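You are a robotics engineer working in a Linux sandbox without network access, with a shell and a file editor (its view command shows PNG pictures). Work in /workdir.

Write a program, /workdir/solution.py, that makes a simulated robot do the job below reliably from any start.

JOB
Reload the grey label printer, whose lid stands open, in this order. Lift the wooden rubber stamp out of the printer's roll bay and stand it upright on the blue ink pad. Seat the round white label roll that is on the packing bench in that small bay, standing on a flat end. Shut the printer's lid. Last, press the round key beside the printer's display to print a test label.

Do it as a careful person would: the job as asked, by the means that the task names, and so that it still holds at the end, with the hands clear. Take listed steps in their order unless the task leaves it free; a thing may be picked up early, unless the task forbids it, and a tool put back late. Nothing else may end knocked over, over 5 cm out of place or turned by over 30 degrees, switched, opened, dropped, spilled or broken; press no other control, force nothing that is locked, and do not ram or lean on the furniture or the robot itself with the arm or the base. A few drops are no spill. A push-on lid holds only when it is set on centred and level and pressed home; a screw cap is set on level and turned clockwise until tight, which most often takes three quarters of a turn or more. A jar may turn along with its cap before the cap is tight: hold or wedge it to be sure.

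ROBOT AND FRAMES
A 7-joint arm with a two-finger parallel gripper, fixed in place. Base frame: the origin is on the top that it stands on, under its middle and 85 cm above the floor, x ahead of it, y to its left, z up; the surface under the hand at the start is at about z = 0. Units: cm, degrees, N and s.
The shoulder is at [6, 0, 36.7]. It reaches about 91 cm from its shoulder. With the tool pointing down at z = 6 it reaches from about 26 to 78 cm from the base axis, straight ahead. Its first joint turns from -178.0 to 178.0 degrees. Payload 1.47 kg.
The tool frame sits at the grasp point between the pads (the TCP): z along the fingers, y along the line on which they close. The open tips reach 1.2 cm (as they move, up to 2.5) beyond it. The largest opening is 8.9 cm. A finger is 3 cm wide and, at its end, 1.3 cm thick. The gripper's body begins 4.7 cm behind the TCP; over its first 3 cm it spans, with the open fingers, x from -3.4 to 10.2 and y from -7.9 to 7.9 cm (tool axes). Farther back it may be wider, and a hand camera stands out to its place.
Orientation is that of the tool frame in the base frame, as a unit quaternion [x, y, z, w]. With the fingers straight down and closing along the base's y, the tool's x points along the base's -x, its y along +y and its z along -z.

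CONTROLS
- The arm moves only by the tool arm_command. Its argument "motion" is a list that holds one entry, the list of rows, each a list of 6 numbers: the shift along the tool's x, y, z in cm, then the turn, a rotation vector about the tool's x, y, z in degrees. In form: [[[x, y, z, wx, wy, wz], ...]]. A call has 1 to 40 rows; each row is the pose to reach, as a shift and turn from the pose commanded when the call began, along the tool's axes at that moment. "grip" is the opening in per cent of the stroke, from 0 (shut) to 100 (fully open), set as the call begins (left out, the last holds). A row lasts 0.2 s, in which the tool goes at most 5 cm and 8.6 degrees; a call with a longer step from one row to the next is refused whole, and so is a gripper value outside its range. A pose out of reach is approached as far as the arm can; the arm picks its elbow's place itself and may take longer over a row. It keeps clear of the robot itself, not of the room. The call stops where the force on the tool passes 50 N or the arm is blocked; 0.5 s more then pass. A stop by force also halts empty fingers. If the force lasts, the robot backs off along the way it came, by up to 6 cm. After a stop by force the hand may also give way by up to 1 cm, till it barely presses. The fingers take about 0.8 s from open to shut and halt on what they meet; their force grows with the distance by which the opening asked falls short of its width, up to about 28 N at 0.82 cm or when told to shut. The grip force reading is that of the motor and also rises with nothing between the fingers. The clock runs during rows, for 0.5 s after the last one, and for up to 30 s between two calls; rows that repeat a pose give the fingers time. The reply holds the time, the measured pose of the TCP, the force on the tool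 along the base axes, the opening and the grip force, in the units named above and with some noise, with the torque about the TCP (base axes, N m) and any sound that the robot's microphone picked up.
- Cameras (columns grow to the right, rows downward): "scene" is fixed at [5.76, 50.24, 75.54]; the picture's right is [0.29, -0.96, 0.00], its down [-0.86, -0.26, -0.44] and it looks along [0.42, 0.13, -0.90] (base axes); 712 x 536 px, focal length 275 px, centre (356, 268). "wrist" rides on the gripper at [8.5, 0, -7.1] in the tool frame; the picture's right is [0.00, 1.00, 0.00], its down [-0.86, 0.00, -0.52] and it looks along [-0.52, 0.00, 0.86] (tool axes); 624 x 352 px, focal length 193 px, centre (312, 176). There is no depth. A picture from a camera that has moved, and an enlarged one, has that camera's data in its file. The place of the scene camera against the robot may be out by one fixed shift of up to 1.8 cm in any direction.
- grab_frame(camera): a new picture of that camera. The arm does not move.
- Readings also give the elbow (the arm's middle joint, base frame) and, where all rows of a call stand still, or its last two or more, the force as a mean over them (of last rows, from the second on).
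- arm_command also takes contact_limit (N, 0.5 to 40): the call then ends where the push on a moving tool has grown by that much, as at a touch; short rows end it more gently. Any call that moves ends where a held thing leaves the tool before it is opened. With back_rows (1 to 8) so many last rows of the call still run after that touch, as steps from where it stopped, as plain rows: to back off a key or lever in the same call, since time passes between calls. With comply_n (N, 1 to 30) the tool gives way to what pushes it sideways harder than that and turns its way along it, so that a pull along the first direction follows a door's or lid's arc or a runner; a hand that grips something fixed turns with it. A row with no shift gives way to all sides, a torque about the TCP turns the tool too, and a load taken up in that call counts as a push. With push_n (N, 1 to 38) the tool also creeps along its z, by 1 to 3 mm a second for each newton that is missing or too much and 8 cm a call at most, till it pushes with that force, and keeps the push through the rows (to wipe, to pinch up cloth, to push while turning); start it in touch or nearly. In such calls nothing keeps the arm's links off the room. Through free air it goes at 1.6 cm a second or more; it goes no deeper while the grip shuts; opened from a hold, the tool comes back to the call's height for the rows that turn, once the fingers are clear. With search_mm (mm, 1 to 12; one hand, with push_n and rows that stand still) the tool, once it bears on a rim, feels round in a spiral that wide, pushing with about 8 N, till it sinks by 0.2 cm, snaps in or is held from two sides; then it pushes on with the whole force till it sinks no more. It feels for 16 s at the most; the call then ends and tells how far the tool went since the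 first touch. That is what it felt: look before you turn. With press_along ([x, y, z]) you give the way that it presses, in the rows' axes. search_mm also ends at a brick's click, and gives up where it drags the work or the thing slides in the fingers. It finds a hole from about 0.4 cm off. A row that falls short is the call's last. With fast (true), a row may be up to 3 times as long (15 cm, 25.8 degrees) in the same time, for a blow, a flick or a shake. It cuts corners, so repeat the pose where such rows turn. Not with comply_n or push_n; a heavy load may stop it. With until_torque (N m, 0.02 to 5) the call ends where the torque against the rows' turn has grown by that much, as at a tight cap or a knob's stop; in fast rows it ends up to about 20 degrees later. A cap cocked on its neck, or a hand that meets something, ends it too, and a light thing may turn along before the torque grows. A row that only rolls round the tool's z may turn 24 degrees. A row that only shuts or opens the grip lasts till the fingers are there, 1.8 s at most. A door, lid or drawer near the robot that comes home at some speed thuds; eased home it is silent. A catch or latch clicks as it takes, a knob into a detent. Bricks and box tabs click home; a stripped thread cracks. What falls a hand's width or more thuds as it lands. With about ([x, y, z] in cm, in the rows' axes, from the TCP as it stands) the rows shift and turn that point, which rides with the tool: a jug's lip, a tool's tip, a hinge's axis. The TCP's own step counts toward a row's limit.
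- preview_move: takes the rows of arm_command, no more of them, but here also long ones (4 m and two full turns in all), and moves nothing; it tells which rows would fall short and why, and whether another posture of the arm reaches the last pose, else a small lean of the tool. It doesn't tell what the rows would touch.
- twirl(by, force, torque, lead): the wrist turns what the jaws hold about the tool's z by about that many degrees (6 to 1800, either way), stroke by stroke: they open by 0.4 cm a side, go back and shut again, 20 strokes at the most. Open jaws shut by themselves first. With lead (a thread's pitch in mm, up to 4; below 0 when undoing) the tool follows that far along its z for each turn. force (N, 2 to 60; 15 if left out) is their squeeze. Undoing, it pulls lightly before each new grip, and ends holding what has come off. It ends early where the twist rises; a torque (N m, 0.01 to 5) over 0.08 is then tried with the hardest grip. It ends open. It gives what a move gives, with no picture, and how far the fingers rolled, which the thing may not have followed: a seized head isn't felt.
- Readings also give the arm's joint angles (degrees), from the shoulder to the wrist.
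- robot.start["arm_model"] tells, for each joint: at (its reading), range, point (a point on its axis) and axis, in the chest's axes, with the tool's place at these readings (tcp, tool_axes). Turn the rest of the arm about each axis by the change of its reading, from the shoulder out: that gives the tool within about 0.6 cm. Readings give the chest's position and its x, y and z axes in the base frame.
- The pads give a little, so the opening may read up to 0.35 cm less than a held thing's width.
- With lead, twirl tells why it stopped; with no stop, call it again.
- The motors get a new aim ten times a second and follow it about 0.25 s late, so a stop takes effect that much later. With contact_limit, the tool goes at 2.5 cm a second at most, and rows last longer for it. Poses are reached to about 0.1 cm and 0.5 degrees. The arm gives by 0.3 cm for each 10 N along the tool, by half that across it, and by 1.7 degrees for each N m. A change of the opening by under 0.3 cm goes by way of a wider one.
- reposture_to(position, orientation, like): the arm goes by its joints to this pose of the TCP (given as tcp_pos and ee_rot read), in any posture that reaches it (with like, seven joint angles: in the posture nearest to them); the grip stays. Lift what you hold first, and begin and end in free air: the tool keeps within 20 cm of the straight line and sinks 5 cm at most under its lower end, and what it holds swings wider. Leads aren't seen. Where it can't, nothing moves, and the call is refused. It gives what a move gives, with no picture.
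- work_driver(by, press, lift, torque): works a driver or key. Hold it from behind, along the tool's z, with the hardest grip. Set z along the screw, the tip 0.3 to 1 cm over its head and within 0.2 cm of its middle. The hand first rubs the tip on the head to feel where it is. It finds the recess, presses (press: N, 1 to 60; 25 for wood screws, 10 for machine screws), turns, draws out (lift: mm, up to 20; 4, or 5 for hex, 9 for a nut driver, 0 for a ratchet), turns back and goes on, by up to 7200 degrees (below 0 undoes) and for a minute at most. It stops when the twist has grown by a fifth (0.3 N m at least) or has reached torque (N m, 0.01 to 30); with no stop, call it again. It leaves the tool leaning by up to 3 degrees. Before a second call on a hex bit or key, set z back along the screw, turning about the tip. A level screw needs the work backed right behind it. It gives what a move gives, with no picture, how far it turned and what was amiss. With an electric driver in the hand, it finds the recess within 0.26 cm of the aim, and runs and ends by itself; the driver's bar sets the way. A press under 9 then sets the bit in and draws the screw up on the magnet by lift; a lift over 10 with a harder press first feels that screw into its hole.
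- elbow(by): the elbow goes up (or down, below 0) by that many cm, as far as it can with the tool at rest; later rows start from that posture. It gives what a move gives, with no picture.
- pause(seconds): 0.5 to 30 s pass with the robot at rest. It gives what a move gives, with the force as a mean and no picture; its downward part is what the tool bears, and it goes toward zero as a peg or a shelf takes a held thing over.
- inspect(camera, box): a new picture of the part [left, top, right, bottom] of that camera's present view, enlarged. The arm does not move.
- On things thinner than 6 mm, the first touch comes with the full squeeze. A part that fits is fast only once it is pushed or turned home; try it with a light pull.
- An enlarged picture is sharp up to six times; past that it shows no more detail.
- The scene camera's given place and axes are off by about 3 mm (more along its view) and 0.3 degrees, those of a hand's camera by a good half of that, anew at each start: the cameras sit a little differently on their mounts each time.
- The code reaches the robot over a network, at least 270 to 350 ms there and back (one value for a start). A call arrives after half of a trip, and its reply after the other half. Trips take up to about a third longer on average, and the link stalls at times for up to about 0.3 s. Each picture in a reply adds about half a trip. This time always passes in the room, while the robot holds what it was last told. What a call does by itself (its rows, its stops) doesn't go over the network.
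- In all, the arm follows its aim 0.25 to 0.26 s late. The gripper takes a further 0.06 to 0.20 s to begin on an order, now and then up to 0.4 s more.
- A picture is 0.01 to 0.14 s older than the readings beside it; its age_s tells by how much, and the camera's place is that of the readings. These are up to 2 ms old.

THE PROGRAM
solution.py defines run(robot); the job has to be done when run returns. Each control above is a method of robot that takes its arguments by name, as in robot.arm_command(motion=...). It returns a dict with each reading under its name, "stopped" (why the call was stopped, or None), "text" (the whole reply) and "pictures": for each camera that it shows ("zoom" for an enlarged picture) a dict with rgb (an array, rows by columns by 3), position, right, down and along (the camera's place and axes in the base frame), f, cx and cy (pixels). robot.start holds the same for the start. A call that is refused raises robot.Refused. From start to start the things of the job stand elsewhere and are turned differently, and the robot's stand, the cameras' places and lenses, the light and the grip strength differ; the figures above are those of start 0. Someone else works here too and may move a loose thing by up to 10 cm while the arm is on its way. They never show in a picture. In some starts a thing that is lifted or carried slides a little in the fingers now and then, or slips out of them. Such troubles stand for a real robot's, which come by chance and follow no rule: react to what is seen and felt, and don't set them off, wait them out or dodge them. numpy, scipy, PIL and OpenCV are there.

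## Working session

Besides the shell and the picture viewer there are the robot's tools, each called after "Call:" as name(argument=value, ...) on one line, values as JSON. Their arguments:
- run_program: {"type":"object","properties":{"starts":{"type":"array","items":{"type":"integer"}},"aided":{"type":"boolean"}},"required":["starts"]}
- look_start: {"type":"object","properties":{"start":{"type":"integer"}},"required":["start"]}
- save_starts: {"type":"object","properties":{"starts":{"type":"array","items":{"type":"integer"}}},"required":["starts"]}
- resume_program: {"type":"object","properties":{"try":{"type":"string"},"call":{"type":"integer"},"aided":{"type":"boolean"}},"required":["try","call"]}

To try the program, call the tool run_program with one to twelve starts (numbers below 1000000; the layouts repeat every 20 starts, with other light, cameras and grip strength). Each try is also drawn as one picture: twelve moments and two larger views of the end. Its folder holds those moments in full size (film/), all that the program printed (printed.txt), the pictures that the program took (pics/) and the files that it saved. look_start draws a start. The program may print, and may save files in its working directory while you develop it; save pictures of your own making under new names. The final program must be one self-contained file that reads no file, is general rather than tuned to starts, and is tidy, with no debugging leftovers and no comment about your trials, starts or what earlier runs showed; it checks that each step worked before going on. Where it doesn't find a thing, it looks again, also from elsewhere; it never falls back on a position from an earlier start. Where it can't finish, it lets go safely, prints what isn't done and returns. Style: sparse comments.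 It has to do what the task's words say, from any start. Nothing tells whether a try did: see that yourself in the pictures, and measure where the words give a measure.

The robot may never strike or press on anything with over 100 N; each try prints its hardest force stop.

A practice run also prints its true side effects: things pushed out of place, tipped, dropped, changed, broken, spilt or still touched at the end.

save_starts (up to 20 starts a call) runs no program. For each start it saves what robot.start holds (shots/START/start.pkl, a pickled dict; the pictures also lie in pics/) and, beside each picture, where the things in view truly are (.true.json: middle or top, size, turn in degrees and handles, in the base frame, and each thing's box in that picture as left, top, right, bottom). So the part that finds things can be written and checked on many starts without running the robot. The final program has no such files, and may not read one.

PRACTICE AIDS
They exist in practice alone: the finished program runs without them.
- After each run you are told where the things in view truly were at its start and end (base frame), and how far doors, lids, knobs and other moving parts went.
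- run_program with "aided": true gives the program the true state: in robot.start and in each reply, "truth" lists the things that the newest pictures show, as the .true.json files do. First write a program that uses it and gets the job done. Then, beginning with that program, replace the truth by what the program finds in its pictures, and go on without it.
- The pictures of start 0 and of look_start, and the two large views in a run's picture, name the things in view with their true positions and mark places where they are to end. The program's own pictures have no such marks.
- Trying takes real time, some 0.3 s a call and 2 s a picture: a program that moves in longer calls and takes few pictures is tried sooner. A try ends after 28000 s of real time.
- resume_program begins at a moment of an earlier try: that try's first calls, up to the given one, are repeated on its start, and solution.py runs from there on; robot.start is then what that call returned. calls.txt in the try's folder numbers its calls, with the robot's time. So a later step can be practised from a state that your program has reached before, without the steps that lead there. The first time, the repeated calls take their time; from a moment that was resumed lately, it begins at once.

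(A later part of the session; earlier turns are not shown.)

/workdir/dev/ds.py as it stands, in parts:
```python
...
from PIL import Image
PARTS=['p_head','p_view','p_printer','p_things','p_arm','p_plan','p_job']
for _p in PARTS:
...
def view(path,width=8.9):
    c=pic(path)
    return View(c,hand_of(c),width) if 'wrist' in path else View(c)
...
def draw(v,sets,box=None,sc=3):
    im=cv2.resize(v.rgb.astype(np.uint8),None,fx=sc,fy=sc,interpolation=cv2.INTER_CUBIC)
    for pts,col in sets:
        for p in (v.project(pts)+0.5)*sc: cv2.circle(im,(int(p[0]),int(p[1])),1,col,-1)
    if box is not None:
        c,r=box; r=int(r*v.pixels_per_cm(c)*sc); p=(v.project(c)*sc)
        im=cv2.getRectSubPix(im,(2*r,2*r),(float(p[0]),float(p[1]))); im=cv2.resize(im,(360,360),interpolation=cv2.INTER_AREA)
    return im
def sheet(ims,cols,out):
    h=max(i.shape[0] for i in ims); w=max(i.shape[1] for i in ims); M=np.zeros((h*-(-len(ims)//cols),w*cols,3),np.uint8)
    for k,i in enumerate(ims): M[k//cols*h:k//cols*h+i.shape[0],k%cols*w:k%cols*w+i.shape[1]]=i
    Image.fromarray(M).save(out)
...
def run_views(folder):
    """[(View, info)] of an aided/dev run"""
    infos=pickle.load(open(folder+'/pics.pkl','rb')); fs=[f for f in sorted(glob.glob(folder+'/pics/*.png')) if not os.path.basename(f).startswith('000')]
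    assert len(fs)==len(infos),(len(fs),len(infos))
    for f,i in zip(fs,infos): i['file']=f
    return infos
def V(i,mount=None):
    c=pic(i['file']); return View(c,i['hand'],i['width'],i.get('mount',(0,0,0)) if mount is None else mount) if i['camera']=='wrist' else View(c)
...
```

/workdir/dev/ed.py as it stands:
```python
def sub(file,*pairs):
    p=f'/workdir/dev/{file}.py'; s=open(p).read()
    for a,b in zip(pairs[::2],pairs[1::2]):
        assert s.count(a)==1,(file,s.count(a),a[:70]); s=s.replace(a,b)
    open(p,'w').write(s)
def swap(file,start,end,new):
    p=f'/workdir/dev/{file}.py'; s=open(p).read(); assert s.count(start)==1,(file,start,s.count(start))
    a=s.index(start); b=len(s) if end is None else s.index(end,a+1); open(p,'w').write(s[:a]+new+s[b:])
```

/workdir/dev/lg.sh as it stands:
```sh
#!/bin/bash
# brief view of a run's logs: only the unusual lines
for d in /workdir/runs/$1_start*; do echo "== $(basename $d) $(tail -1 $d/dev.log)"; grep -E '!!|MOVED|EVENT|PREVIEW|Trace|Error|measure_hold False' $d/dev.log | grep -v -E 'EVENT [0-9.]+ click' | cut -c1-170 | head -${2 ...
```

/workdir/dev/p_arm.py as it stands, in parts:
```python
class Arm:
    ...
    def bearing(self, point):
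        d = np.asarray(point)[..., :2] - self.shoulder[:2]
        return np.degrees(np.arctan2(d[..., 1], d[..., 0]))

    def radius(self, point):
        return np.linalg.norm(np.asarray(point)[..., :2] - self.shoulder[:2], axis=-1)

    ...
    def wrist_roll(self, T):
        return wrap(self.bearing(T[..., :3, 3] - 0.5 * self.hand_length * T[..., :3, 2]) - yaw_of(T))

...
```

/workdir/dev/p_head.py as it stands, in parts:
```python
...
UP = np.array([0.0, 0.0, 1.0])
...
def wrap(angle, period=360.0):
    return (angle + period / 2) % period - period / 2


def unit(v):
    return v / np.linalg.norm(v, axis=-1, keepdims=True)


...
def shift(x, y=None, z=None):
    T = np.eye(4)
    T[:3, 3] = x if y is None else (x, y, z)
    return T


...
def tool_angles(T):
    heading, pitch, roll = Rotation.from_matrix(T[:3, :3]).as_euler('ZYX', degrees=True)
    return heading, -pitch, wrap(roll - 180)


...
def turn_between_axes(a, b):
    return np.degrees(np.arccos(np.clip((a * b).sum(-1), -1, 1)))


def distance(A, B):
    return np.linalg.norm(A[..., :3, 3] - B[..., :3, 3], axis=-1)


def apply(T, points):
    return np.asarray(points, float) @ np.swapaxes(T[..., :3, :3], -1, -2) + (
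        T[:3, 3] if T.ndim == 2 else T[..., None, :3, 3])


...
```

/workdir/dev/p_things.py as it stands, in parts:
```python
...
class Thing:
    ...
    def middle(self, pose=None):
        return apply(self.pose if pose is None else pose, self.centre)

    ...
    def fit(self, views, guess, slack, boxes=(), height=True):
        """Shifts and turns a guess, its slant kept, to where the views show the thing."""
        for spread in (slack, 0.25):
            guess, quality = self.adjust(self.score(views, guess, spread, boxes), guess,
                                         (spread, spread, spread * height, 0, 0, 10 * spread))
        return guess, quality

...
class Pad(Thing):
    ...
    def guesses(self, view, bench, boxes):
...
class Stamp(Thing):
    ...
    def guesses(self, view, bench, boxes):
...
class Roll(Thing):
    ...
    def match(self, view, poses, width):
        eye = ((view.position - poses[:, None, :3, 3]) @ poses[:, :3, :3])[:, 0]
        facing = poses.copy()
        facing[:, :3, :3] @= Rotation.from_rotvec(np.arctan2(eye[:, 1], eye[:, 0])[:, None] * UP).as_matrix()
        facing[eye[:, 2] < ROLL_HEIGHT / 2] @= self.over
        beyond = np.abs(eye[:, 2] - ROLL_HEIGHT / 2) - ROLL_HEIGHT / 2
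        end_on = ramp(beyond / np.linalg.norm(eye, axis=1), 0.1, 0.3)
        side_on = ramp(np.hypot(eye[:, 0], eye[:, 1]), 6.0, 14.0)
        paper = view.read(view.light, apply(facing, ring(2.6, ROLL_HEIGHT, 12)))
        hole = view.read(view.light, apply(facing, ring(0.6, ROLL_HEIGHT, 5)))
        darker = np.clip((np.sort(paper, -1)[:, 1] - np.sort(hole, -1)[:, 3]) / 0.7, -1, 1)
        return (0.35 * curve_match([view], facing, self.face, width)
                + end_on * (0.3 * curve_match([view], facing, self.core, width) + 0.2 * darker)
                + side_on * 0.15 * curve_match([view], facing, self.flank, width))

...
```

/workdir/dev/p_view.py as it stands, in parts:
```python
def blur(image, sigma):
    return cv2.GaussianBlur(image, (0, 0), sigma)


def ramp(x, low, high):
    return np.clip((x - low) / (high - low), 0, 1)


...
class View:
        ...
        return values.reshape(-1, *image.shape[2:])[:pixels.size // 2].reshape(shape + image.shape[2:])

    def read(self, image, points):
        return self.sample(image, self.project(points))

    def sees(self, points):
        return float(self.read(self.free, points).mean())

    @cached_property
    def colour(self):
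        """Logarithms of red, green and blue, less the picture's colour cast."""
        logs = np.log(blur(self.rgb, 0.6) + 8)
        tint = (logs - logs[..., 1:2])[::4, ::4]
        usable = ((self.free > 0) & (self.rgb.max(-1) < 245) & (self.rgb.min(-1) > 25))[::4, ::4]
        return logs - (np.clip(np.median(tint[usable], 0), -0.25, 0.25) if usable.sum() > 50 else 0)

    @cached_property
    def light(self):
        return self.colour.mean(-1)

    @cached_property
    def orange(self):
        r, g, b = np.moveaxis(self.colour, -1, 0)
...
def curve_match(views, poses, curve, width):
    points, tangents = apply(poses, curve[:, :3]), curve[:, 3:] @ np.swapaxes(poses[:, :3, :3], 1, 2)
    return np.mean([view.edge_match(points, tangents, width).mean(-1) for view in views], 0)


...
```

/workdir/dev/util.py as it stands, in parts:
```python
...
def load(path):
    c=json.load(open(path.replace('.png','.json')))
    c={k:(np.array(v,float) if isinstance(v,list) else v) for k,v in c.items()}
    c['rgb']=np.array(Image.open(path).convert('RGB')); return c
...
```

Call:
run_program(starts=[1,3,7,13,18,19], aided=true)

```text
start 1: the program ran to its end; ended at 194 s after 112 calls; force stops 0; side effects: none; picture: runs/010_start1/film.png
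truly, at the start (base frame, cm): rubber stamp middle [6.5, 64.2, 5.1], turned 45.0 degrees; ink pad top [42.0, 56.2, 1.4], turned 59.0 degrees; label roll middle [52.3, 49.1, 3.2], turned 3.0 degrees; printer lid middle [0.1, 70.6, 16.1], turned to 110.0 degrees (shut 0.0, open 110.0); print key middle [17.7, 59.4, 10.0], slid to -0.0 (shut 0.0, open 0.2); sponge middle [14.1, 33.9, 1.6]
truly, at the end (base frame, cm): rubber stamp middle [42.3, 56.1, 5.3], turned 60.0 degrees; ink pad top [42.0, 56.2, 1.4], turned 59.0 degrees; printer lid middle [6.2, 64.5, 10.8], turned to -0.0 degrees (shut 0.0, open 110.0); print key middle [17.7, 59.4, 10.0], slid to -0.0 (shut 0.0, open 0.2); label printer middle [11.0, 59.8, 5.0], turned 45.0 degrees; sponge middle [14.1, 33.9, 1.6]; roller outfeed button middle [-8.5, 43.8, 10.8], slid to -0.0 (shut 0.0, open 0.4); ink pad middle [38.9, 58.1, 0.8], turned 59.0 degrees; scale power key middle [34.3, 76.7, 5.2], slid to -0.0 (shut 0.0, open 0.2); label printer cord middle [-6.3, 59.8, 0.9]; roller return button middle [-12.7, 39.6, 10.8], slid to -0.0 (shut 0.0, open 0.4); speed dial middle [-15.0, 47.5, 11.4], turned to 60.0 degrees (shut 0.0, open 120.0); marker pen middle [-4.2, 32.5, 0.9], turned 51.0 degrees; label printer plug middle [-13.9, 56.8, 5.0], turned 135.0 degrees; check scale middle [23.9, 82.2, 3.5], turned 45.0 degrees; tare key middle [37.1, 79.5, 5.2], slid to -0.0 (shut 0.0, open 0.2)
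truly, parts that move: printer lid turns from 0 (shut) to 110 (open) degrees: 110 at the start, -0 to 110 on the way, -0 at the end; print key slides from 0 (shut) to 2 (open) mm: -0 at the start, -0 to 1.1 on the way, -0 at the end; roller outfeed button slides from 0 (shut) to 4 (open) mm: -0 at the start, -0 to -0 on the way, -0 at the end; speed dial turns from 0 (shut) to 120 (open) degrees: 60 at the start, 60 to 60 on the way, 60 at the end; scale power key slides from 0 (shut) to 2 (open) mm: -0 at the start, -0 to -0 on the way, -0 at the end; roller return button slides from 0 (shut) to 4 (open) mm: -0 at the start, -0 to -0 on the way, -0 at the end; tare key slides from 0 (shut) to 2 (open) mm: -0 at the start, -0 to -0 on the way, -0 at the end; reset button slides from 0 (shut) to 4 (open) mm: -0 at the start, -0 to -0 on the way, -0 at the end
Done.

start 3: the program ran to its end; ended at 205 s after 113 calls; force stops 0; side effects: none; picture: runs/010_start3/film.png
truly, at the start (base frame, cm): rubber stamp middle [50.0, 45.8, 5.1], turned 0.0 degrees; ink pad top [72.8, 10.6, 1.4], turned -140.0 degrees; label roll middle [45.6, 3.7, 3.2], turned 149.0 degrees; printer roll bay top [50.0, 45.8, 1.2], turned 0.0 degrees; printer lid middle [50.0, 54.9, 16.1], turned to 110.0 degrees (shut 0.0, open 110.0); print key middle [54.5, 34.5, 10.0], slid to -0.0 (shut 0.0, open 0.2); roller outfeed button middle [25.0, 42.0, 10.8], slid to -0.0 (shut 0.0, open 0.4); roller return button middle [19.0, 42.0, 10.8], slid to -0.0 (shut 0.0, open 0.4); reset button middle [11.5, 42.0, 10.8], slid to -0.0 (shut 0.0, open 0.4); speed dial middle [23.0, 49.2, 11.4], turned to 60.0 degrees (shut 0.0, open 120.0); end barrier switch middle [12.0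, 49.2, 11.4], turned to 0.0 degrees (shut 0.0, open 70.0); stop button middle [6.0, 42.0, 10.8], slid to -0.0 (shut 0.0, open 0.4); start button middle [0.5, 42.0, 10.8], slid to -0.0 (shut 0.0, open 0.4); direction switch middle [2.0, 49.2, 11.4], turned to 0.0 degrees (shut 0.0, open 70.0); marker pen middle [20.0, 31.0, 0.9], turned 6.0 degrees; emergency stop button middle [-7.0, 43.0, 13.0], slid to 0.0 (shut 0.0, open 1.2)
truly, at the end (base frame, cm): rubber stamp middle [73.0, 10.5, 5.3], turned 39.0 degrees; ink pad top [72.8, 10.6, 1.4], turned -140.0 degrees; label roll middle [50.0, 45.7, 4.4], turned 90.0 degrees; printer lid middle [50.0, 46.2, 10.8], turned to -0.0 degrees (shut 0.0, open 110.0); print key middle [54.5, 34.5, 10.0], slid to -0.0 (shut 0.0, open 0.2); label printer middle [50.0, 39.5, 5.0], turned 0.0 degrees; sponge middle [34.0, 19.0, 1.6]; roller outfeed button middle [25.0, 42.0, 10.8], slid to -0.0 (shut 0.0, open 0.4); roller return button middle [19.0, 42.0, 10.8], slid to -0.0 (shut 0.0, open 0.4); label printer cord middle [37.8, 51.7, 0.9]; speed dial middle [23.0, 49.2, 11.4], turned to 60.0 degrees (shut 0.0, open 120.0); scale power key middle [78.5, 35.0, 5.2], slid to -0.0 (shut 0.0, open 0.2); marker pen middle [20.0, 31.0, 0.9], turned 6.0 degrees; label printer plug middle [30.4, 55.0, 5.0], turned 90.0 degrees; check scale middle [75.0, 46.3, 3.5], turned 0.0 degrees; ink pad middle [75.1, 7.8, 0.8], turned -140.0 degrees
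truly, parts that move: printer lid turns from 0 (shut) to 110 (open) degrees: 110 at the start, -0 to 110 on the way, -0 at the end; print key slides from 0 (shut) to 2 (open) mm: -0 at the start, -0 to 1.1 on the way, -0 at the end; roller outfeed button slides from 0 (shut) to 4 (open) mm: -0 at the start, -0 to -0 on the way, -0 at the end; roller return button slides from 0 (shut) to 4 (open) mm: -0 at the start, -0 to -0 on the way, -0 at the end; reset button slides from 0 (shut) to 4 (open) mm: -0 at the start, -0 to -0 on the way, -0 at the end; speed dial turns from 0 (shut) to 120 (open) degrees: 60 at the start, 60 to 60 on the way, 60 at the end; end barrier switch turns from 0 (shut) to 70 (open) degrees: 0 at the start, 0 to 0 on the way, 0 at the end; stop button slides from 0 (shut) to 4 (open) mm: -0 at the start, -0 to -0 on the way, -0 at the end
Done.

start 7: the program ran to its end; ended at 217 s after 126 calls; force stops 0; side effects: none; picture: runs/010_start7/film.png
truly, at the start (base frame, cm): rubber stamp middle [39.2, 30.0, 0.1], turned 90.0 degrees; ink pad top [69.9, 50.9, -3.6], turned -116.0 degrees; label roll middle [77.4, 13.9, -1.8], turned -4.0 degrees; printer roll bay top [39.2, 30.0, -3.8], turned 90.0 degrees; printer lid middle [30.1, 30.0, 11.1], turned to 110.0 degrees (shut 0.0, open 110.0); print key middle [50.5, 34.5, 5.0], slid to -0.0 (shut 0.0, open 0.2); speed dial middle [35.8, 3.0, 6.4], turned to 60.0 degrees (shut 0.0, open 120.0); roller outfeed button middle [43.0, 5.0, 5.8], slid to -0.0 (shut 0.0, open 0.4); roller return button middle [43.0, -1.0, 5.8], slid to -0.0 (shut 0.0, open 0.4); end barrier switch middle [35.8, -8.0, 6.4], turned to 0.0 degrees (shut 0.0, open 70.0); reset button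 middle [43.0, -8.5, 5.8], slid to -0.0 (shut 0.0, open 0.4); label printer plug middle [30.0, 10.4, 0.0], turned -180.0 degrees; stop button middle [43.0, -14.0, 5.8], slid to -0.0 (shut 0.0, open 0.4)
truly, at the end (base frame, cm): rubber stamp middle [70.3, 51.0, 0.3], turned -114.0 degrees; ink pad top [69.9, 50.9, -3.6], turned -116.0 degrees; label roll middle [39.4, 30.1, -0.6], turned -17.0 degrees; printer lid middle [38.8, 30.0, 5.8], turned to -0.0 degrees (shut 0.0, open 110.0); print key middle [50.5, 34.5, 5.0], slid to -0.0 (shut 0.0, open 0.2); label printer middle [45.5, 30.0, 0.0], turned 90.0 degrees; sponge middle [66.0, 14.0, -3.4]; roller outfeed button middle [43.0, 5.0, 5.8], slid to -0.0 (shut 0.0, open 0.4); roller return button middle [43.0, -1.0, 5.8], slid to -0.0 (shut 0.0, open 0.4); label printer cord middle [33.3, 17.8, -4.1]; speed dial middle [35.8, 3.0, 6.4], turned to 60.0 degrees (shut 0.0, open 120.0); ink pad middle [73.2, 49.3, -4.2], turned -116.0 degrees; marker pen middle [54.0, 0.0, -4.1], turned 96.0 degrees; label printer plug middle [30.0, 10.4, 0.0], turned -180.0 degrees; check scale middle [38.7, 55.0, -1.5], turned 90.0 degrees; batch card middle [65.5, -2.0, -5.0], turned 87.0 degrees
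truly, parts that move: printer lid turns from 0 (shut) to 110 (open) degrees: 110 at the start, -0 to 110 on the way, -0 at the end; print key slides from 0 (shut) to 2 (open) mm: -0 at the start, -0 to 1.2 on the way, -0 at the end; speed dial turns from 0 (shut) to 120 (open) degrees: 60 at the start, 60 to 60 on the way, 60 at the end; roller outfeed button slides from 0 (shut) to 4 (open) mm: -0 at the start, -0 to -0 on the way, -0 at the end; roller return button slides from 0 (shut) to 4 (open) mm: -0 at the start, -0 to -0 on the way, -0 at the end; end barrier switch turns from 0 (shut) to 70 (open) degrees: 0 at the start, 0 to 0 on the way, 0 at the end; reset button slides from 0 (shut) to 4 (open) mm: -0 at the start, -0 to -0 on the way, -0 at the end; stop button slides from 0 (shut) to 4 (open) mm: -0 at the start, -0 to -0 on the way, -0 at the end
Trying again: the arm has no way to a pose
Done.

start 13: the program ran to its end; ended at 203 s after 116 calls; force stops 0; side effects: none; picture: runs/010_start13/film.png
truly, at the start (base frame, cm): rubber stamp middle [6.5, 64.2, 5.1], turned 45.0 degrees; ink pad top [53.5, 48.2, 1.4], turned -69.0 degrees; label roll middle [43.6, 26.4, 3.2], turned -159.0 degrees; printer roll bay top [6.5, 64.2, 1.2], turned 45.0 degrees; printer lid middle [0.1, 70.6, 16.1], turned to 110.0 degrees (shut 0.0, open 110.0); print key middle [17.7, 59.4, 10.0], slid to -0.0 (shut 0.0, open 0.2); roller outfeed button middle [-8.5, 43.8, 10.8], slid to -0.0 (shut 0.0, open 0.4); roller return button middle [-12.7, 39.6, 10.8], slid to -0.0 (shut 0.0, open 0.4); sponge middle [14.1, 33.9, 1.6]; speed dial middle [-15.0, 47.5, 11.4], turned to 60.0 degrees (shut 0.0, open 120.0); reset button middle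 [-18.0, 34.3, 10.8], slid to -0.0 (shut 0.0, open 0.4)
truly, at the end (base frame, cm): rubber stamp middle [53.8, 48.5, 5.3], turned 112.0 degrees; ink pad top [53.5, 48.2, 1.4], turned -69.0 degrees; printer lid middle [6.2, 64.5, 10.8], turned to -0.0 degrees (shut 0.0, open 110.0); print key middle [17.7, 59.4, 10.0], slid to -0.0 (shut 0.0, open 0.2); label printer middle [11.0, 59.7, 5.0], turned 45.0 degrees; sponge middle [14.1, 33.9, 1.6]; roller outfeed button middle [-8.5, 43.8, 10.8], slid to -0.0 (shut 0.0, open 0.4); scale power key middle [34.3, 76.7, 5.2], slid to -0.0 (shut 0.0, open 0.2); label printer cord middle [-6.3, 59.8, 0.9]; roller return button middle [-12.7, 39.6, 10.8], slid to -0.0 (shut 0.0, open 0.4); speed dial middle [-15.0, 47.5, 11.4], turned to 60.0 degrees (shut 0.0, open 120.0); marker pen middle [-4.2, 32.5, 0.9], turned 51.0 degrees; label printer plug middle [-13.9, 56.8, 5.0], turned 135.0 degrees; check scale middle [23.9, 82.2, 3.5], turned 45.0 degrees; tare key middle [37.1, 79.5, 5.2], slid to -0.0 (shut 0.0, open 0.2); batch card middle [2.5, 23.0, 0.0], turned 42.0 degrees
truly, parts that move: printer lid turns from 0 (shut) to 110 (open) degrees: 110 at the start, -0 to 110 on the way, -0 at the end; print key slides from 0 (shut) to 2 (open) mm: -0 at the start, -0 to 1 on the way, -0 at the end; roller outfeed button slides from 0 (shut) to 4 (open) mm: -0 at the start, -0 to -0 on the way, -0 at the end; roller return button slides from 0 (shut) to 4 (open) mm: -0 at the start, -0 to -0 on the way, -0 at the end; speed dial turns from 0 (shut) to 120 (open) degrees: 60 at the start, 60 to 60 on the way, 60 at the end; reset button slides from 0 (shut) to 4 (open) mm: -0 at the start, -0 to -0 on the way, -0 at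 the end; scale power key slides from 0 (shut) to 2 (open) mm: -0 at the start, -0 to -0 on the way, -0 at the end; tare key slides from 0 (shut) to 2 (open) mm: -0 at the start, -0 to -0 on the way, -0 at the end
Done.

start 18: the program ran to its end; ended at 227 s after 126 calls; force stops 0; side effects: none; picture: runs/010_start18/film.png
truly, at the start (base frame, cm): rubber stamp middle [64.2, 0.6, 5.1], turned -45.0 degrees; ink pad top [66.8, -56.3, 1.4], turned 28.0 degrees; label roll middle [36.8, -43.1, 3.2], turned 19.0 degrees; printer lid middle [70.6, 7.0, 16.1], turned to 110.0 degrees (shut 0.0, open 110.0); print key middle [59.4, -10.6, 10.0], slid to -0.0 (shut 0.0, open 0.2)
truly, at the end (base frame, cm): rubber stamp middle [67.2, -56.5, 5.3], turned -153.0 degrees; ink pad top [66.8, -56.3, 1.4], turned 28.0 degrees; label roll middle [64.2, 0.5, 4.4], turned -27.0 degrees; printer lid middle [64.5, 0.8, 10.8], turned to -0.0 degrees (shut 0.0, open 110.0); print key middle [59.4, -10.6, 10.0], slid to -0.0 (shut 0.0, open 0.2); label printer middle [59.8, -3.9, 5.0], turned -45.0 degrees; sponge middle [33.9, -7.1, 1.6]; roller outfeed button middle [43.8, 15.6, 10.8], slid to -0.0 (shut 0.0, open 0.4); label printer cord middle [59.8, 13.4, 0.9]; roller return button middle [39.6, 19.8, 10.8], slid to -0.0 (shut 0.0, open 0.4); speed dial middle [47.5, 22.1, 11.4], turned to 60.0 degrees (shut 0.0, open 120.0); marker pen middle [32.5, 11.3, 0.9], turned -39.0 degrees; label printer plug middle [56.8, 20.9, 5.0], turned 45.0 degrees; check scale middle [82.2, -16.8, 3.5], turned -45.0 degrees; batch card middle [23.0, 4.6, 0.0], turned -48.0 degrees; reset button middle [34.3, 25.1, 10.8], slid to -0.0 (shut 0.0, open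 0.4)
truly, parts that move: printer lid turns from 0 (shut) to 110 (open) degrees: 110 at the start, -0 to 110 on the way, -0 at the end; print key slides from 0 (shut) to 2 (open) mm: -0 at the start, -0 to 1.2 on the way, -0 at the end; roller outfeed button slides from 0 (shut) to 4 (open) mm: -0 at the start, -0 to -0 on the way, -0 at the end; speed dial turns from 0 (shut) to 120 (open) degrees: 60 at the start, 60 to 60 on the way, 60 at the end; roller return button slides from 0 (shut) to 4 (open) mm: -0 at the start, -0 to -0 on the way, -0 at the end; end barrier switch turns from 0 (shut) to 70 (open) degrees: 0 at the start, 0 to 0 on the way, 0 at the end; reset button slides from 0 (shut) to 4 (open) mm: -0 at the start, -0 to -0 on the way, -0 at the end; scale power key slides from 0 (shut) to 2 (open) mm: -0 at the start, -0 to -0 on the way, -0 at the end
Done.

start 19: the program ran to its end; ended at 234 s after 140 calls; force stops 0; side effects: none; picture: runs/010_start19/film.png
truly, at the start (base frame, cm): rubber stamp middle [6.5, 64.2, 5.1], turned 45.0 degrees; ink pad top [56.8, 65.1, 1.4], turned -106.0 degrees; label roll middle [46.2, 40.9, 3.2], turned -71.0 degrees; printer roll bay top [6.5, 64.2, 1.2], turned 45.0 degrees; printer lid middle [0.1, 70.6, 16.1], turned to 110.0 degrees (shut 0.0, open 110.0); print key middle [17.7, 59.4, 10.0], slid to -0.0 (shut 0.0, open 0.2)
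truly, at the end (base frame, cm): rubber stamp middle [57.2, 65.2, 5.3], turned -103.0 degrees; ink pad top [56.8, 65.1, 1.4], turned -106.0 degrees; label roll middle [46.2, 40.9, 3.2], turned -71.0 degrees; printer roll bay top [6.5, 64.2, 1.2], turned 45.0 degrees; printer lid middle [0.1, 70.6, 16.1], turned to 110.0 degrees (shut 0.0, open 110.0); print key middle [17.7, 59.4, 10.0], slid to -0.0 (shut 0.0, open 0.2); label printer plug middle [-13.9, 56.8, 5.0], turned 135.0 degrees; speed dial middle [-15.0, 47.5, 11.4], turned to 60.0 degrees (shut 0.0, open 120.0); label printer cord middle [-6.3, 59.8, 0.9]; roller outfeed button middle [-8.5, 43.8, 10.8], slid to -0.0 (shut 0.0, open 0.4); roller return button middle [-12.7, 39.6, 10.8], slid to -0.0 (shut 0.0, open 0.4); end barrier switch middle [-22.8, 39.7, 11.4], turned to 0.0 degrees (shut 0.0, open 70.0); label printer middle [11.0, 59.7, 5.0], turned 45.0 degrees; reset button middle [-18.0, 34.3, 10.8], slid to -0.0 (shut 0.0, open 0.4); stop button middle [-21.9, 30.4, 10.8], slid to -0.0 (shut 0.0, open 0.4); direction switch middle [-29.8, 32.7, 11.4], turned to 0.0 degrees (shut 0.0, open 70.0)
truly, parts that move: printer lid turns from 0 (shut) to 110 (open) degrees: 110 at the start, 110 to 110 on the way, 110 at the end; print key slides from 0 (shut) to 2 (open) mm: -0 at the start, -0 to -0 on the way, -0 at the end; roller outfeed button slides from 0 (shut) to 4 (open) mm: -0 at the start, -0 to -0 on the way, -0 at the end; speed dial turns from 0 (shut) to 120 (open) degrees: 60 at the start, 60 to 60 on the way, 60 at the end; roller return button slides from 0 (shut) to 4 (open) mm: -0 at the start, -0 to -0 on the way, -0 at the end; scale power key slides from 0 (shut) to 2 (open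) mm: -0 at the start, -0 to -0 on the way, -0 at the end; tare key slides from 0 (shut) to 2 (open) mm: -0 at the start, -0 to -0 on the way, -0 at the end; reset button slides from 0 (shut) to 4 (open) mm: -0 at the start, -0 to -0 on the way, -0 at the end
Stopped, as the roll was not found. Not done: seat the roll in the bay; shut the lid; press the key
```

```bash
cd /workdir; dev/lg.sh 010 8; grep -h measure_hold runs/010_*/dev.log | cut -c21-130 | tr -s ' '; cat > /tmp/a.py <<'E'
exec(open('/workdir/dev/ds.py').read())
I=run_views('runs/010_start19'); ims=[]; r=Roll()
for i in I:
    if i['camera']=='wrist' and 'label roll' in i['truth'] and i['printer'] is not None:
        v=V(i); c=np.array(i['truth']['label roll']['centre']); T=shift(c-[0,0,3.2])
        if v.sees(apply(T,r.hull))>.7 and np.linalg.norm(c-v.position)<42:
            g=r.guesses(v,0.0,()); g=[(round(q,2),np.linalg.norm(r.middle(P)-c).round(1)) for P,q in g]
            print(i['clock'],'slant %.0f'%turn_between_axes(unit(v.position-c),UP),'true fit %.2f'%r.fit([v],T,.5)[1],[(float(a),float(b)) for a,b in g])
            ims.append(draw(v,[],(c,8)))
sheet(ims[:12],4,'/tmp/a.png')
E
python /tmp/a.py
```

```text
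== 010_start1  192.9 END
== 010_start13  202.2 END
== 010_start18  226.5 END
== 010_start19  233.7 END
 233.7 !! locate GiveUp the roll was not found
== 010_start3  204.1 END
== 010_start7  216.6 END
  35.5   PREVIEW (row 27: joint 7 at its end (1 is at the shoulder); short by 0.1 cm and 45.0 degrees; another posture of the a
  35.5   PREVIEW (row 27: joint 7 at its end (1 is at the shoulder); short by 0.0 cm and 45.0 degrees; another posture of the a
  35.5 !! pick_up Trouble the arm has no way to a pose
True at [ 19.6 -30.7 12.8] slant 2 err [ 0.05 0.04 -0.09] true tilt 1 dyaw -0 w3.1 (0.2s)
True at [ 19.6 -31. 4.7] slant 5 err [ 0.15 -0.15 -0.19] true tilt 2 dyaw -0 w3.1 (0.3s)
True at [-0.1 -0.2 15.2] slant 1 err [ 0.09 -0.06 0.05] true tilt 0 w8.23 (0.2s)
True at [0.1 0. 4.6] slant 0 err [ 0.07 -0.1 -0.06] true tilt 1 w8.23 (0.1s)
True at [ 21.6 -44.6 12.6] slant 4 err [-0.16 -0.05 -0.07] true tilt 4 dyaw -0 w3.09 (0.3s)
True at [ 22.3 -44.6 4.7] slant 7 err [ 0. 0.02 -0.16] true tilt 3 dyaw -0 w3.09 (0.3s)
True at [ 0.3 -0.1 14.9] slant 0 err [-0. -0. 0.01] true tilt 0 w8.21 (0.1s)
True at [-0.1 0.1 4.5] slant 0 err [-0.02 -0.06 0.03] true tilt 0 w8.17 (0.2s)
True at [ 41.9 -38.3 12.5] slant 1 err [-0.05 0.02 -0.14] true tilt 0 dyaw 1 w3.06 (0.3s)
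True at [ 42.5 -38. 4.5] slant 1 err [-0.08 0. -0.19] true tilt 1 dyaw -0 w3.06 (0.3s)
True at [-0.2 0.1 15. ] slant 1 err [-0. -0.04 0.07] true tilt 0 w8.0 (0.1s)
True at [-0.1 0.2 4.3] slant 1 err [ 0.04 0.16 -0.08] true tilt 1 w8.0 (0.1s)
True at [ 36. -35.1 12.7] slant 2 err [ 0.03 -0.13 -0.09] true tilt 1 dyaw -1 w3.07 (0.2s)
True at [ 36.4 -35.2 4.8] slant 0 err [ 0.01 -0.09 0.03] true tilt 1 dyaw -1 w3.07 (0.2s)
True at [ 22.7 -35.2 12.5] slant 3 err [-0. -0.16 -0.1 ] true tilt 1 dyaw 1 w3.12 (0.2s)
True at [ 23. -35.2 4.6] slant 1 err [-0.04 -0.11 -0.16] true tilt 2 dyaw -1 w3.12 (0.3s)
True at [-0.2 -0. 15.2] slant 1 err [-0.11 -0.1 0.01] true tilt 0 w8.0 (0.1s)
True at [-0.1 0.1 4.4] slant 1 err [-0.14 0.06 0.01] true tilt 0 w8.0 (0.2s)
True at [ 20.5 -30.7 12.9] slant 2 err [ 0.05 -0.07 0.22] true tilt 0 dyaw 1 w3.12 (0.3s)
True at [ 20.8 -30.9 4.9] slant 0 err [-0.02 -0.09 0.18] true tilt 2 dyaw 1 w3.12 (0.3s)
True at [-0. 0. 15.2] slant 0 err [ 0.07 -0.04 -0.01] true tilt 0 w8.41 (0.1s)
True at [-0. 0.1 4.4] slant 0 err [-0.06 -0.06 0.04] true tilt 0 w8.41 (0.1s)
24.8 slant 24 true fit 0.44 [(0.44, 0.5), (0.34, 43.2), (0.36, 40.4)]
86.8 slant 38 true fit 0.41 [(0.41, 0.1), (0.35, 41.0), (0.33, 40.2)]
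91.0 slant 20 true fit 0.42 [(0.42, 0.4), (0.32, 40.0), (0.35, 45.1)]
100.1 slant 24 true fit 0.42 [(0.42, 0.3), (0.1, 4.9), (0.09, 37.7)]
104.9 slant 24 true fit 0.43 [(0.43, 0.2), (0.23, 28.8), (0.2, 29.5)]
110.7 slant 30 true fit 0.44 [(0.45, 0.4), (0.2, 31.6), (0.19, 29.1)]
114.4 slant 24 true fit 0.43 [(0.43, 0.3), (0.3, 96.8), (0.18, 27.1)]
118.8 slant 24 true fit 0.39 [(0.39, 0.4), (0.16, 58.6), (0.08, 61.0)]
123.7 slant 26 true fit 0.40 [(0.4, 0.3), (0.14, 30.3), (0.16, 60.0)]
128.4 slant 24 true fit 0.44 [(0.44, 0.2), (0.31, 98.5), (0.23, 30.0)]
140.1 slant 23 true fit 0.43 [(0.43, 0.3), (0.32, 94.1), (0.2, 27.3)]
144.6 slant 25 true fit 0.41 [(0.41, 0.3), (0.16, 92.7), (0.18, 61.8)]
149.4 slant 16 true fit 0.38 [(0.38, 0.6), (0.16, 65.7), (0.18, 63.6)]
154.5 slant 25 true fit 0.43 [(0.43, 0.2), (0.25, 29.1), (0.22, 29.2)]
174.4 slant 23 true fit 0.42 [(0.42, 0.3), (0.36, 39.8), (0.34, 36.6)]
179.8 slant 24 true fit 0.42 [(0.42, 0.3), (0.24, 32.7), (0.27, 40.9)]
184.7 slant 47 true fit 0.52 [(0.52, 0.5), (0.18, 102.9), (0.14, 121.2)]
189.6 slant 24 true fit 0.42 [(0.42, 0.4), (0.23, 33.6), (0.27, 45.0)]
194.1 slant 24 true fit 0.40 [(0.4, 0.4), (0.04, 41.5)]
198.9 slant 11 true fit 0.39 [(0.39, 0.3), (0.39, 0.3), (0.16, 27.5)]
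203.0 slant 24 true fit 0.42 [(0.42, 0.3), (0.18, 5.2), (0.03, 85.0)]
219.9 slant 23 true fit 0.41 [(0.41, 0.5), (0.27, 34.0), (0.12, 32.4)]
224.6 slant 25 true fit 0.41 [(0.41, 0.4), (0.18, 5.3), (0.11, 60.8)]
```

View /tmp/a.png

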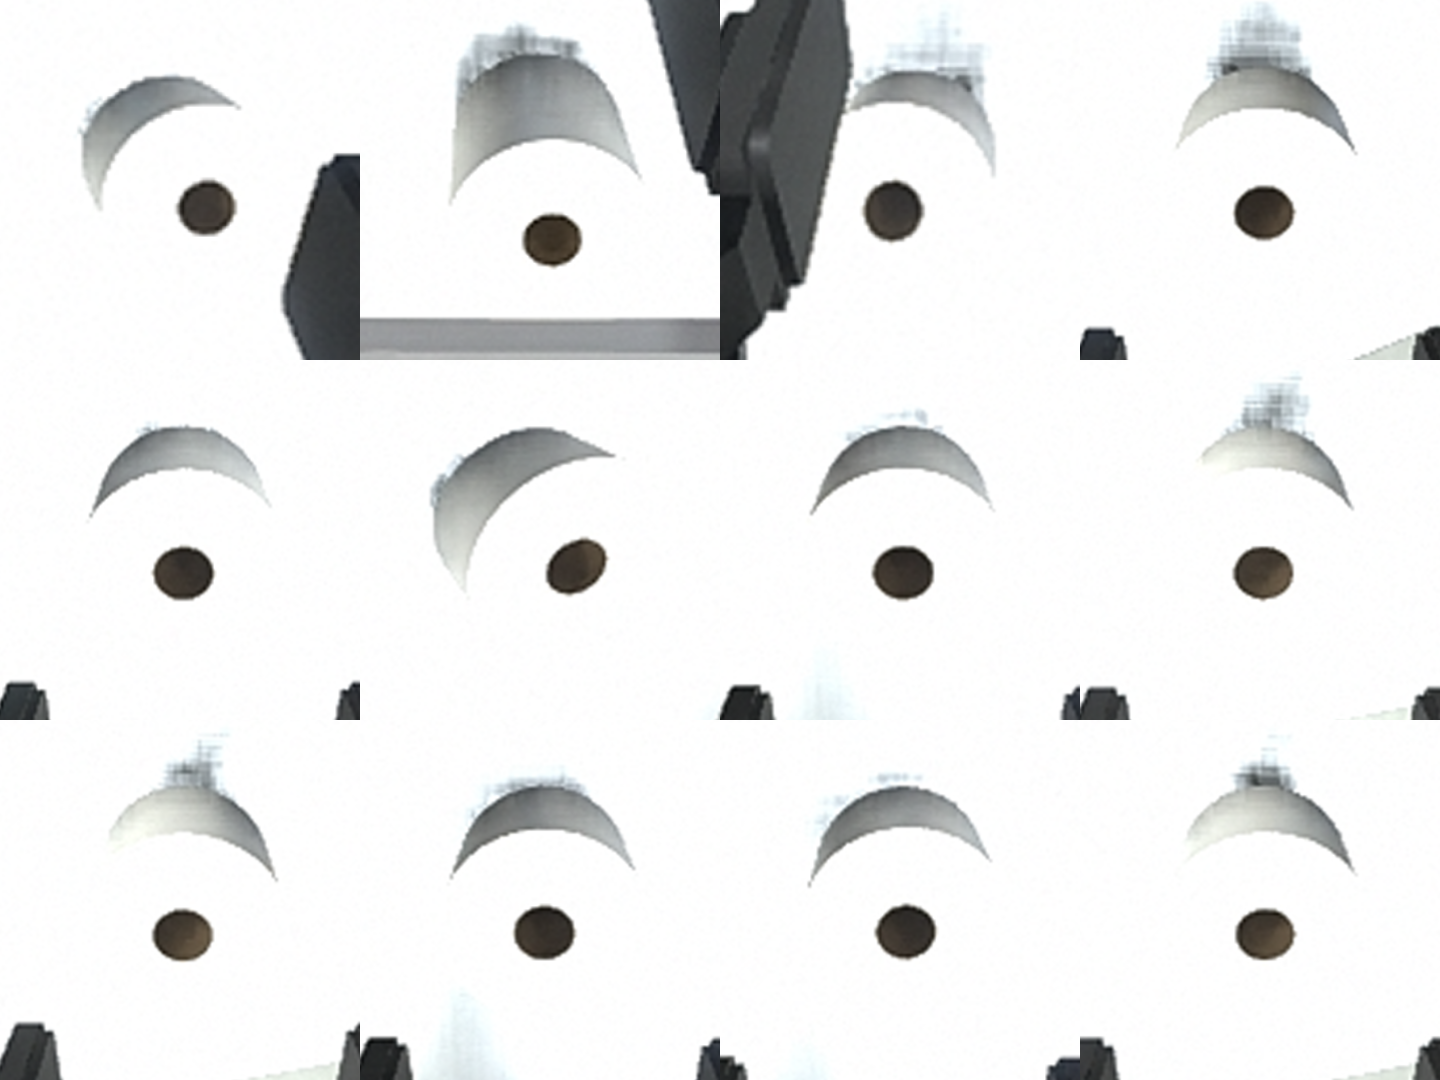

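```bash
cd /workdir; cat > /tmp/e.py <<'E'
exec(open('/workdir/dev/ed.py').read())
sub('p_view',"""    @cached_property
    def orange(self):
""","""    @cached_property
    def glare(self):
        return blur(cv2.erode(ramp(blur(self.rgb, 0.7).min(-1), 240, 250), np.ones((5, 5))), 1.0)

    @cached_property
    def orange(self):
""")
sub('p_things',"""        return (0.35 * curve_match([view], facing, self.face, width)
""","""        burnt = view.read(view.glare, apply(facing, self.face[:, :3])).mean(-1)
        return (0.35 * (curve_match([view], facing, self.face, width) + 0.35 * burnt)
""")
E
python /tmp/e.py; python /tmp/a.py | cut -c1-90 | head -8; sed -n 4,8p runs/010_start7/dev.log; cat > /tmp/b.py <<'E'
exec(open('/workdir/dev/ds.py').read())
class R: start=pickle.load(open('/workdir/shots/19/start.pkl','rb'))
arm=Arm(R); print(arm.shoulder,arm.span,arm.hand_length,arm.hand_offset)
rows=[]
for d in sorted(glob.glob('runs/010_*')):
    last=None
    for t,p,q,j,w,f,st in pickle.load(open(d+'/joints.pkl','rb')):
        T=shift(p); T[:3,:3]=Rotation.from_quat(q).as_matrix()
        if last is not None and distance(T,last)<8: continue
        last=T; rows.append((d[14:],t,T,np.array(j),st[-1] if st else ''))
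pickle.dump(rows,open('/tmp/joints.pkl','wb'))
J=np.array([r[3] for r in rows]); print(len(J),J.min(0),J.max(0))
for d,t,T,j,st in rows:
    e=wrap(j[6]-arm.wrist_roll(T))
    if abs(e)>28 or abs(j[4])>50 or abs(j[2])>50:
        h,ti,l=tool_angles(T); b=arm.bearing(T[:3,3]); print(d,round(t),st,f'r{arm.radius(T[:3,3]):.0f} b{b:.0f} z{T[2,3]:.0f} h{wrap(h-b):.0f} t{ti:.0f}',j.round(0),f'e{e:.0f}')
E
python /tmp/b.py | head -50
```

```text
24.8 slant 24 true fit 0.50 [(0.5, 0.6), (0.41, 45.4), (0.41, 42.6)]
86.8 slant 38 true fit 0.46 [(0.46, 0.3), (0.43, 45.2), (0.42, 41.2)]
91.0 slant 20 true fit 0.47 [(0.47, 0.5), (0.4, 43.2), (0.41, 46.0)]
100.1 slant 24 true fit 0.50 [(0.5, 0.3), (0.15, 3.6), (0.07, 35.5)]
104.9 slant 24 true fit 0.51 [(0.51, 0.2), (0.23, 28.8), (0.2, 29.5)]
110.7 slant 30 true fit 0.53 [(0.53, 0.4), (0.2, 31.6), (0.19, 29.1)]
114.4 slant 24 true fit 0.52 [(0.52, 0.3), (0.4, 100.9), (0.18, 26.2)]
118.8 slant 24 true fit 0.49 [(0.49, 0.4), (0.16, 58.7), (0.08, 60.9)]
  29.2 check_printer [39.41 30.08 -4.96] yaw 90.0 key err [ 0.08 -0.21  0.04] (0.0s)
  29.2 choose_grasp [ 0.4 -0.2  8.4] h160 t30 l0 j155 s14.4 rest None (2.2s)
  35.5   PREVIEW (row 27: joint 7 at its end (1 is at the shoulder); short by 0.1 cm and 45.0 degrees; another posture of the a
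  35.5   PREVIEW (row 27: joint 7 at its end (1 is at the shoulder); short by 0.0 cm and 45.0 degrees; another posture of the a
  35.5 !! pick_up Trouble the arm has no way to a pose
[ 6.   -0.01 36.69] 64.88368510587034 24.680525000000003 7.601749298255237
159 [ -65.3  -34.2  -71.3   40.4  -19.    -6.8 -167.3] [136.3  87.6  65.9 158.2  82.3  87.8 142.2]
18 19 locate r39 b61 z23 h-19 t-0 [ -6. -18.  66. 141.  23.  49.   2.] e-17
18 22 locate r30 b96 z21 h-21 t0 [ 45. -34.  55. 158.  37.  49.  -7.] e-28
19 91 locate r68 b46 z28 h29 t36 [ 42.  27.   2. 101.  42.  26. -65.] e-33
19 167 locate r81 b78 z20 h-47 t48 [109.  79. -58.  51.  18.  40.  60.] e8
19 174 locate r60 b44 z22 h-59 t-0 [ 83.  42. -51.  92.  36.  63.  37.] e-22
7 15 locate r72 b34 z14 h41 t12 [ 55.  65. -44.  63.  56.  62. -67.] e-25
7 18 locate r72 b27 z22 h63 t24 [ 41.  58. -40.  60.  60.  72. -92.] e-25
7 24 locate r44 b40 z18 h96 t0 [ 100.   17.  -60.  133.   24.   41. -113.] e-17
7 41  r46 b31 z22 h103 t36 [  57.   25.  -45.  113.   48.   79. -146.] e-34
7 69 pick_up r45 b42 z7 h-155 t30 [101.  78. -71.  98.  54.  86. 125.] e-33
7 82 put_down r69 b32 z14 h-82 t30 [ 74.  80. -70.  64.  43.  66.  74.] e-13
7 86 put_down r81 b38 z12 h2 t30 [ 54.  76. -34.  50.  52.  34. -25.] e-23
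7 97 put_down r81 b38 z4 h5 t32 [ 50.  88. -31.  40.  56.  29. -30.] e-24
7 100 put_down r81 b38 z14 h5 t32 [ 54.  72. -32.  54.  53.  32. -31.] e-26
7 103 locate r73 b36 z17 h24 t24 [ 54.  54. -30.  76.  52.  42. -57.] e-31
7 108 locate r66 b45 z23 h-29 t24 [ 94.  48. -58.  97.  42.  38.   9.] e-23
7 116 locate r58 b13 z17 h-13 t36 [ 46.  31. -21. 120.  82.  -7. -53.] e-69
7 142 put_down r47 b40 z12 h-40 t8 [ 96.  31. -51. 132.  42.  27.  12.] e-29
7 152 put_down r45 b42 z3 h-41 t8 [ 84.  42. -32. 130.  59.  16.   2.] e-41
7 159 put_down r45 b42 z11 h-41 t8 [ 99.  29. -51. 136.  42.  25.  14.] e-28
```

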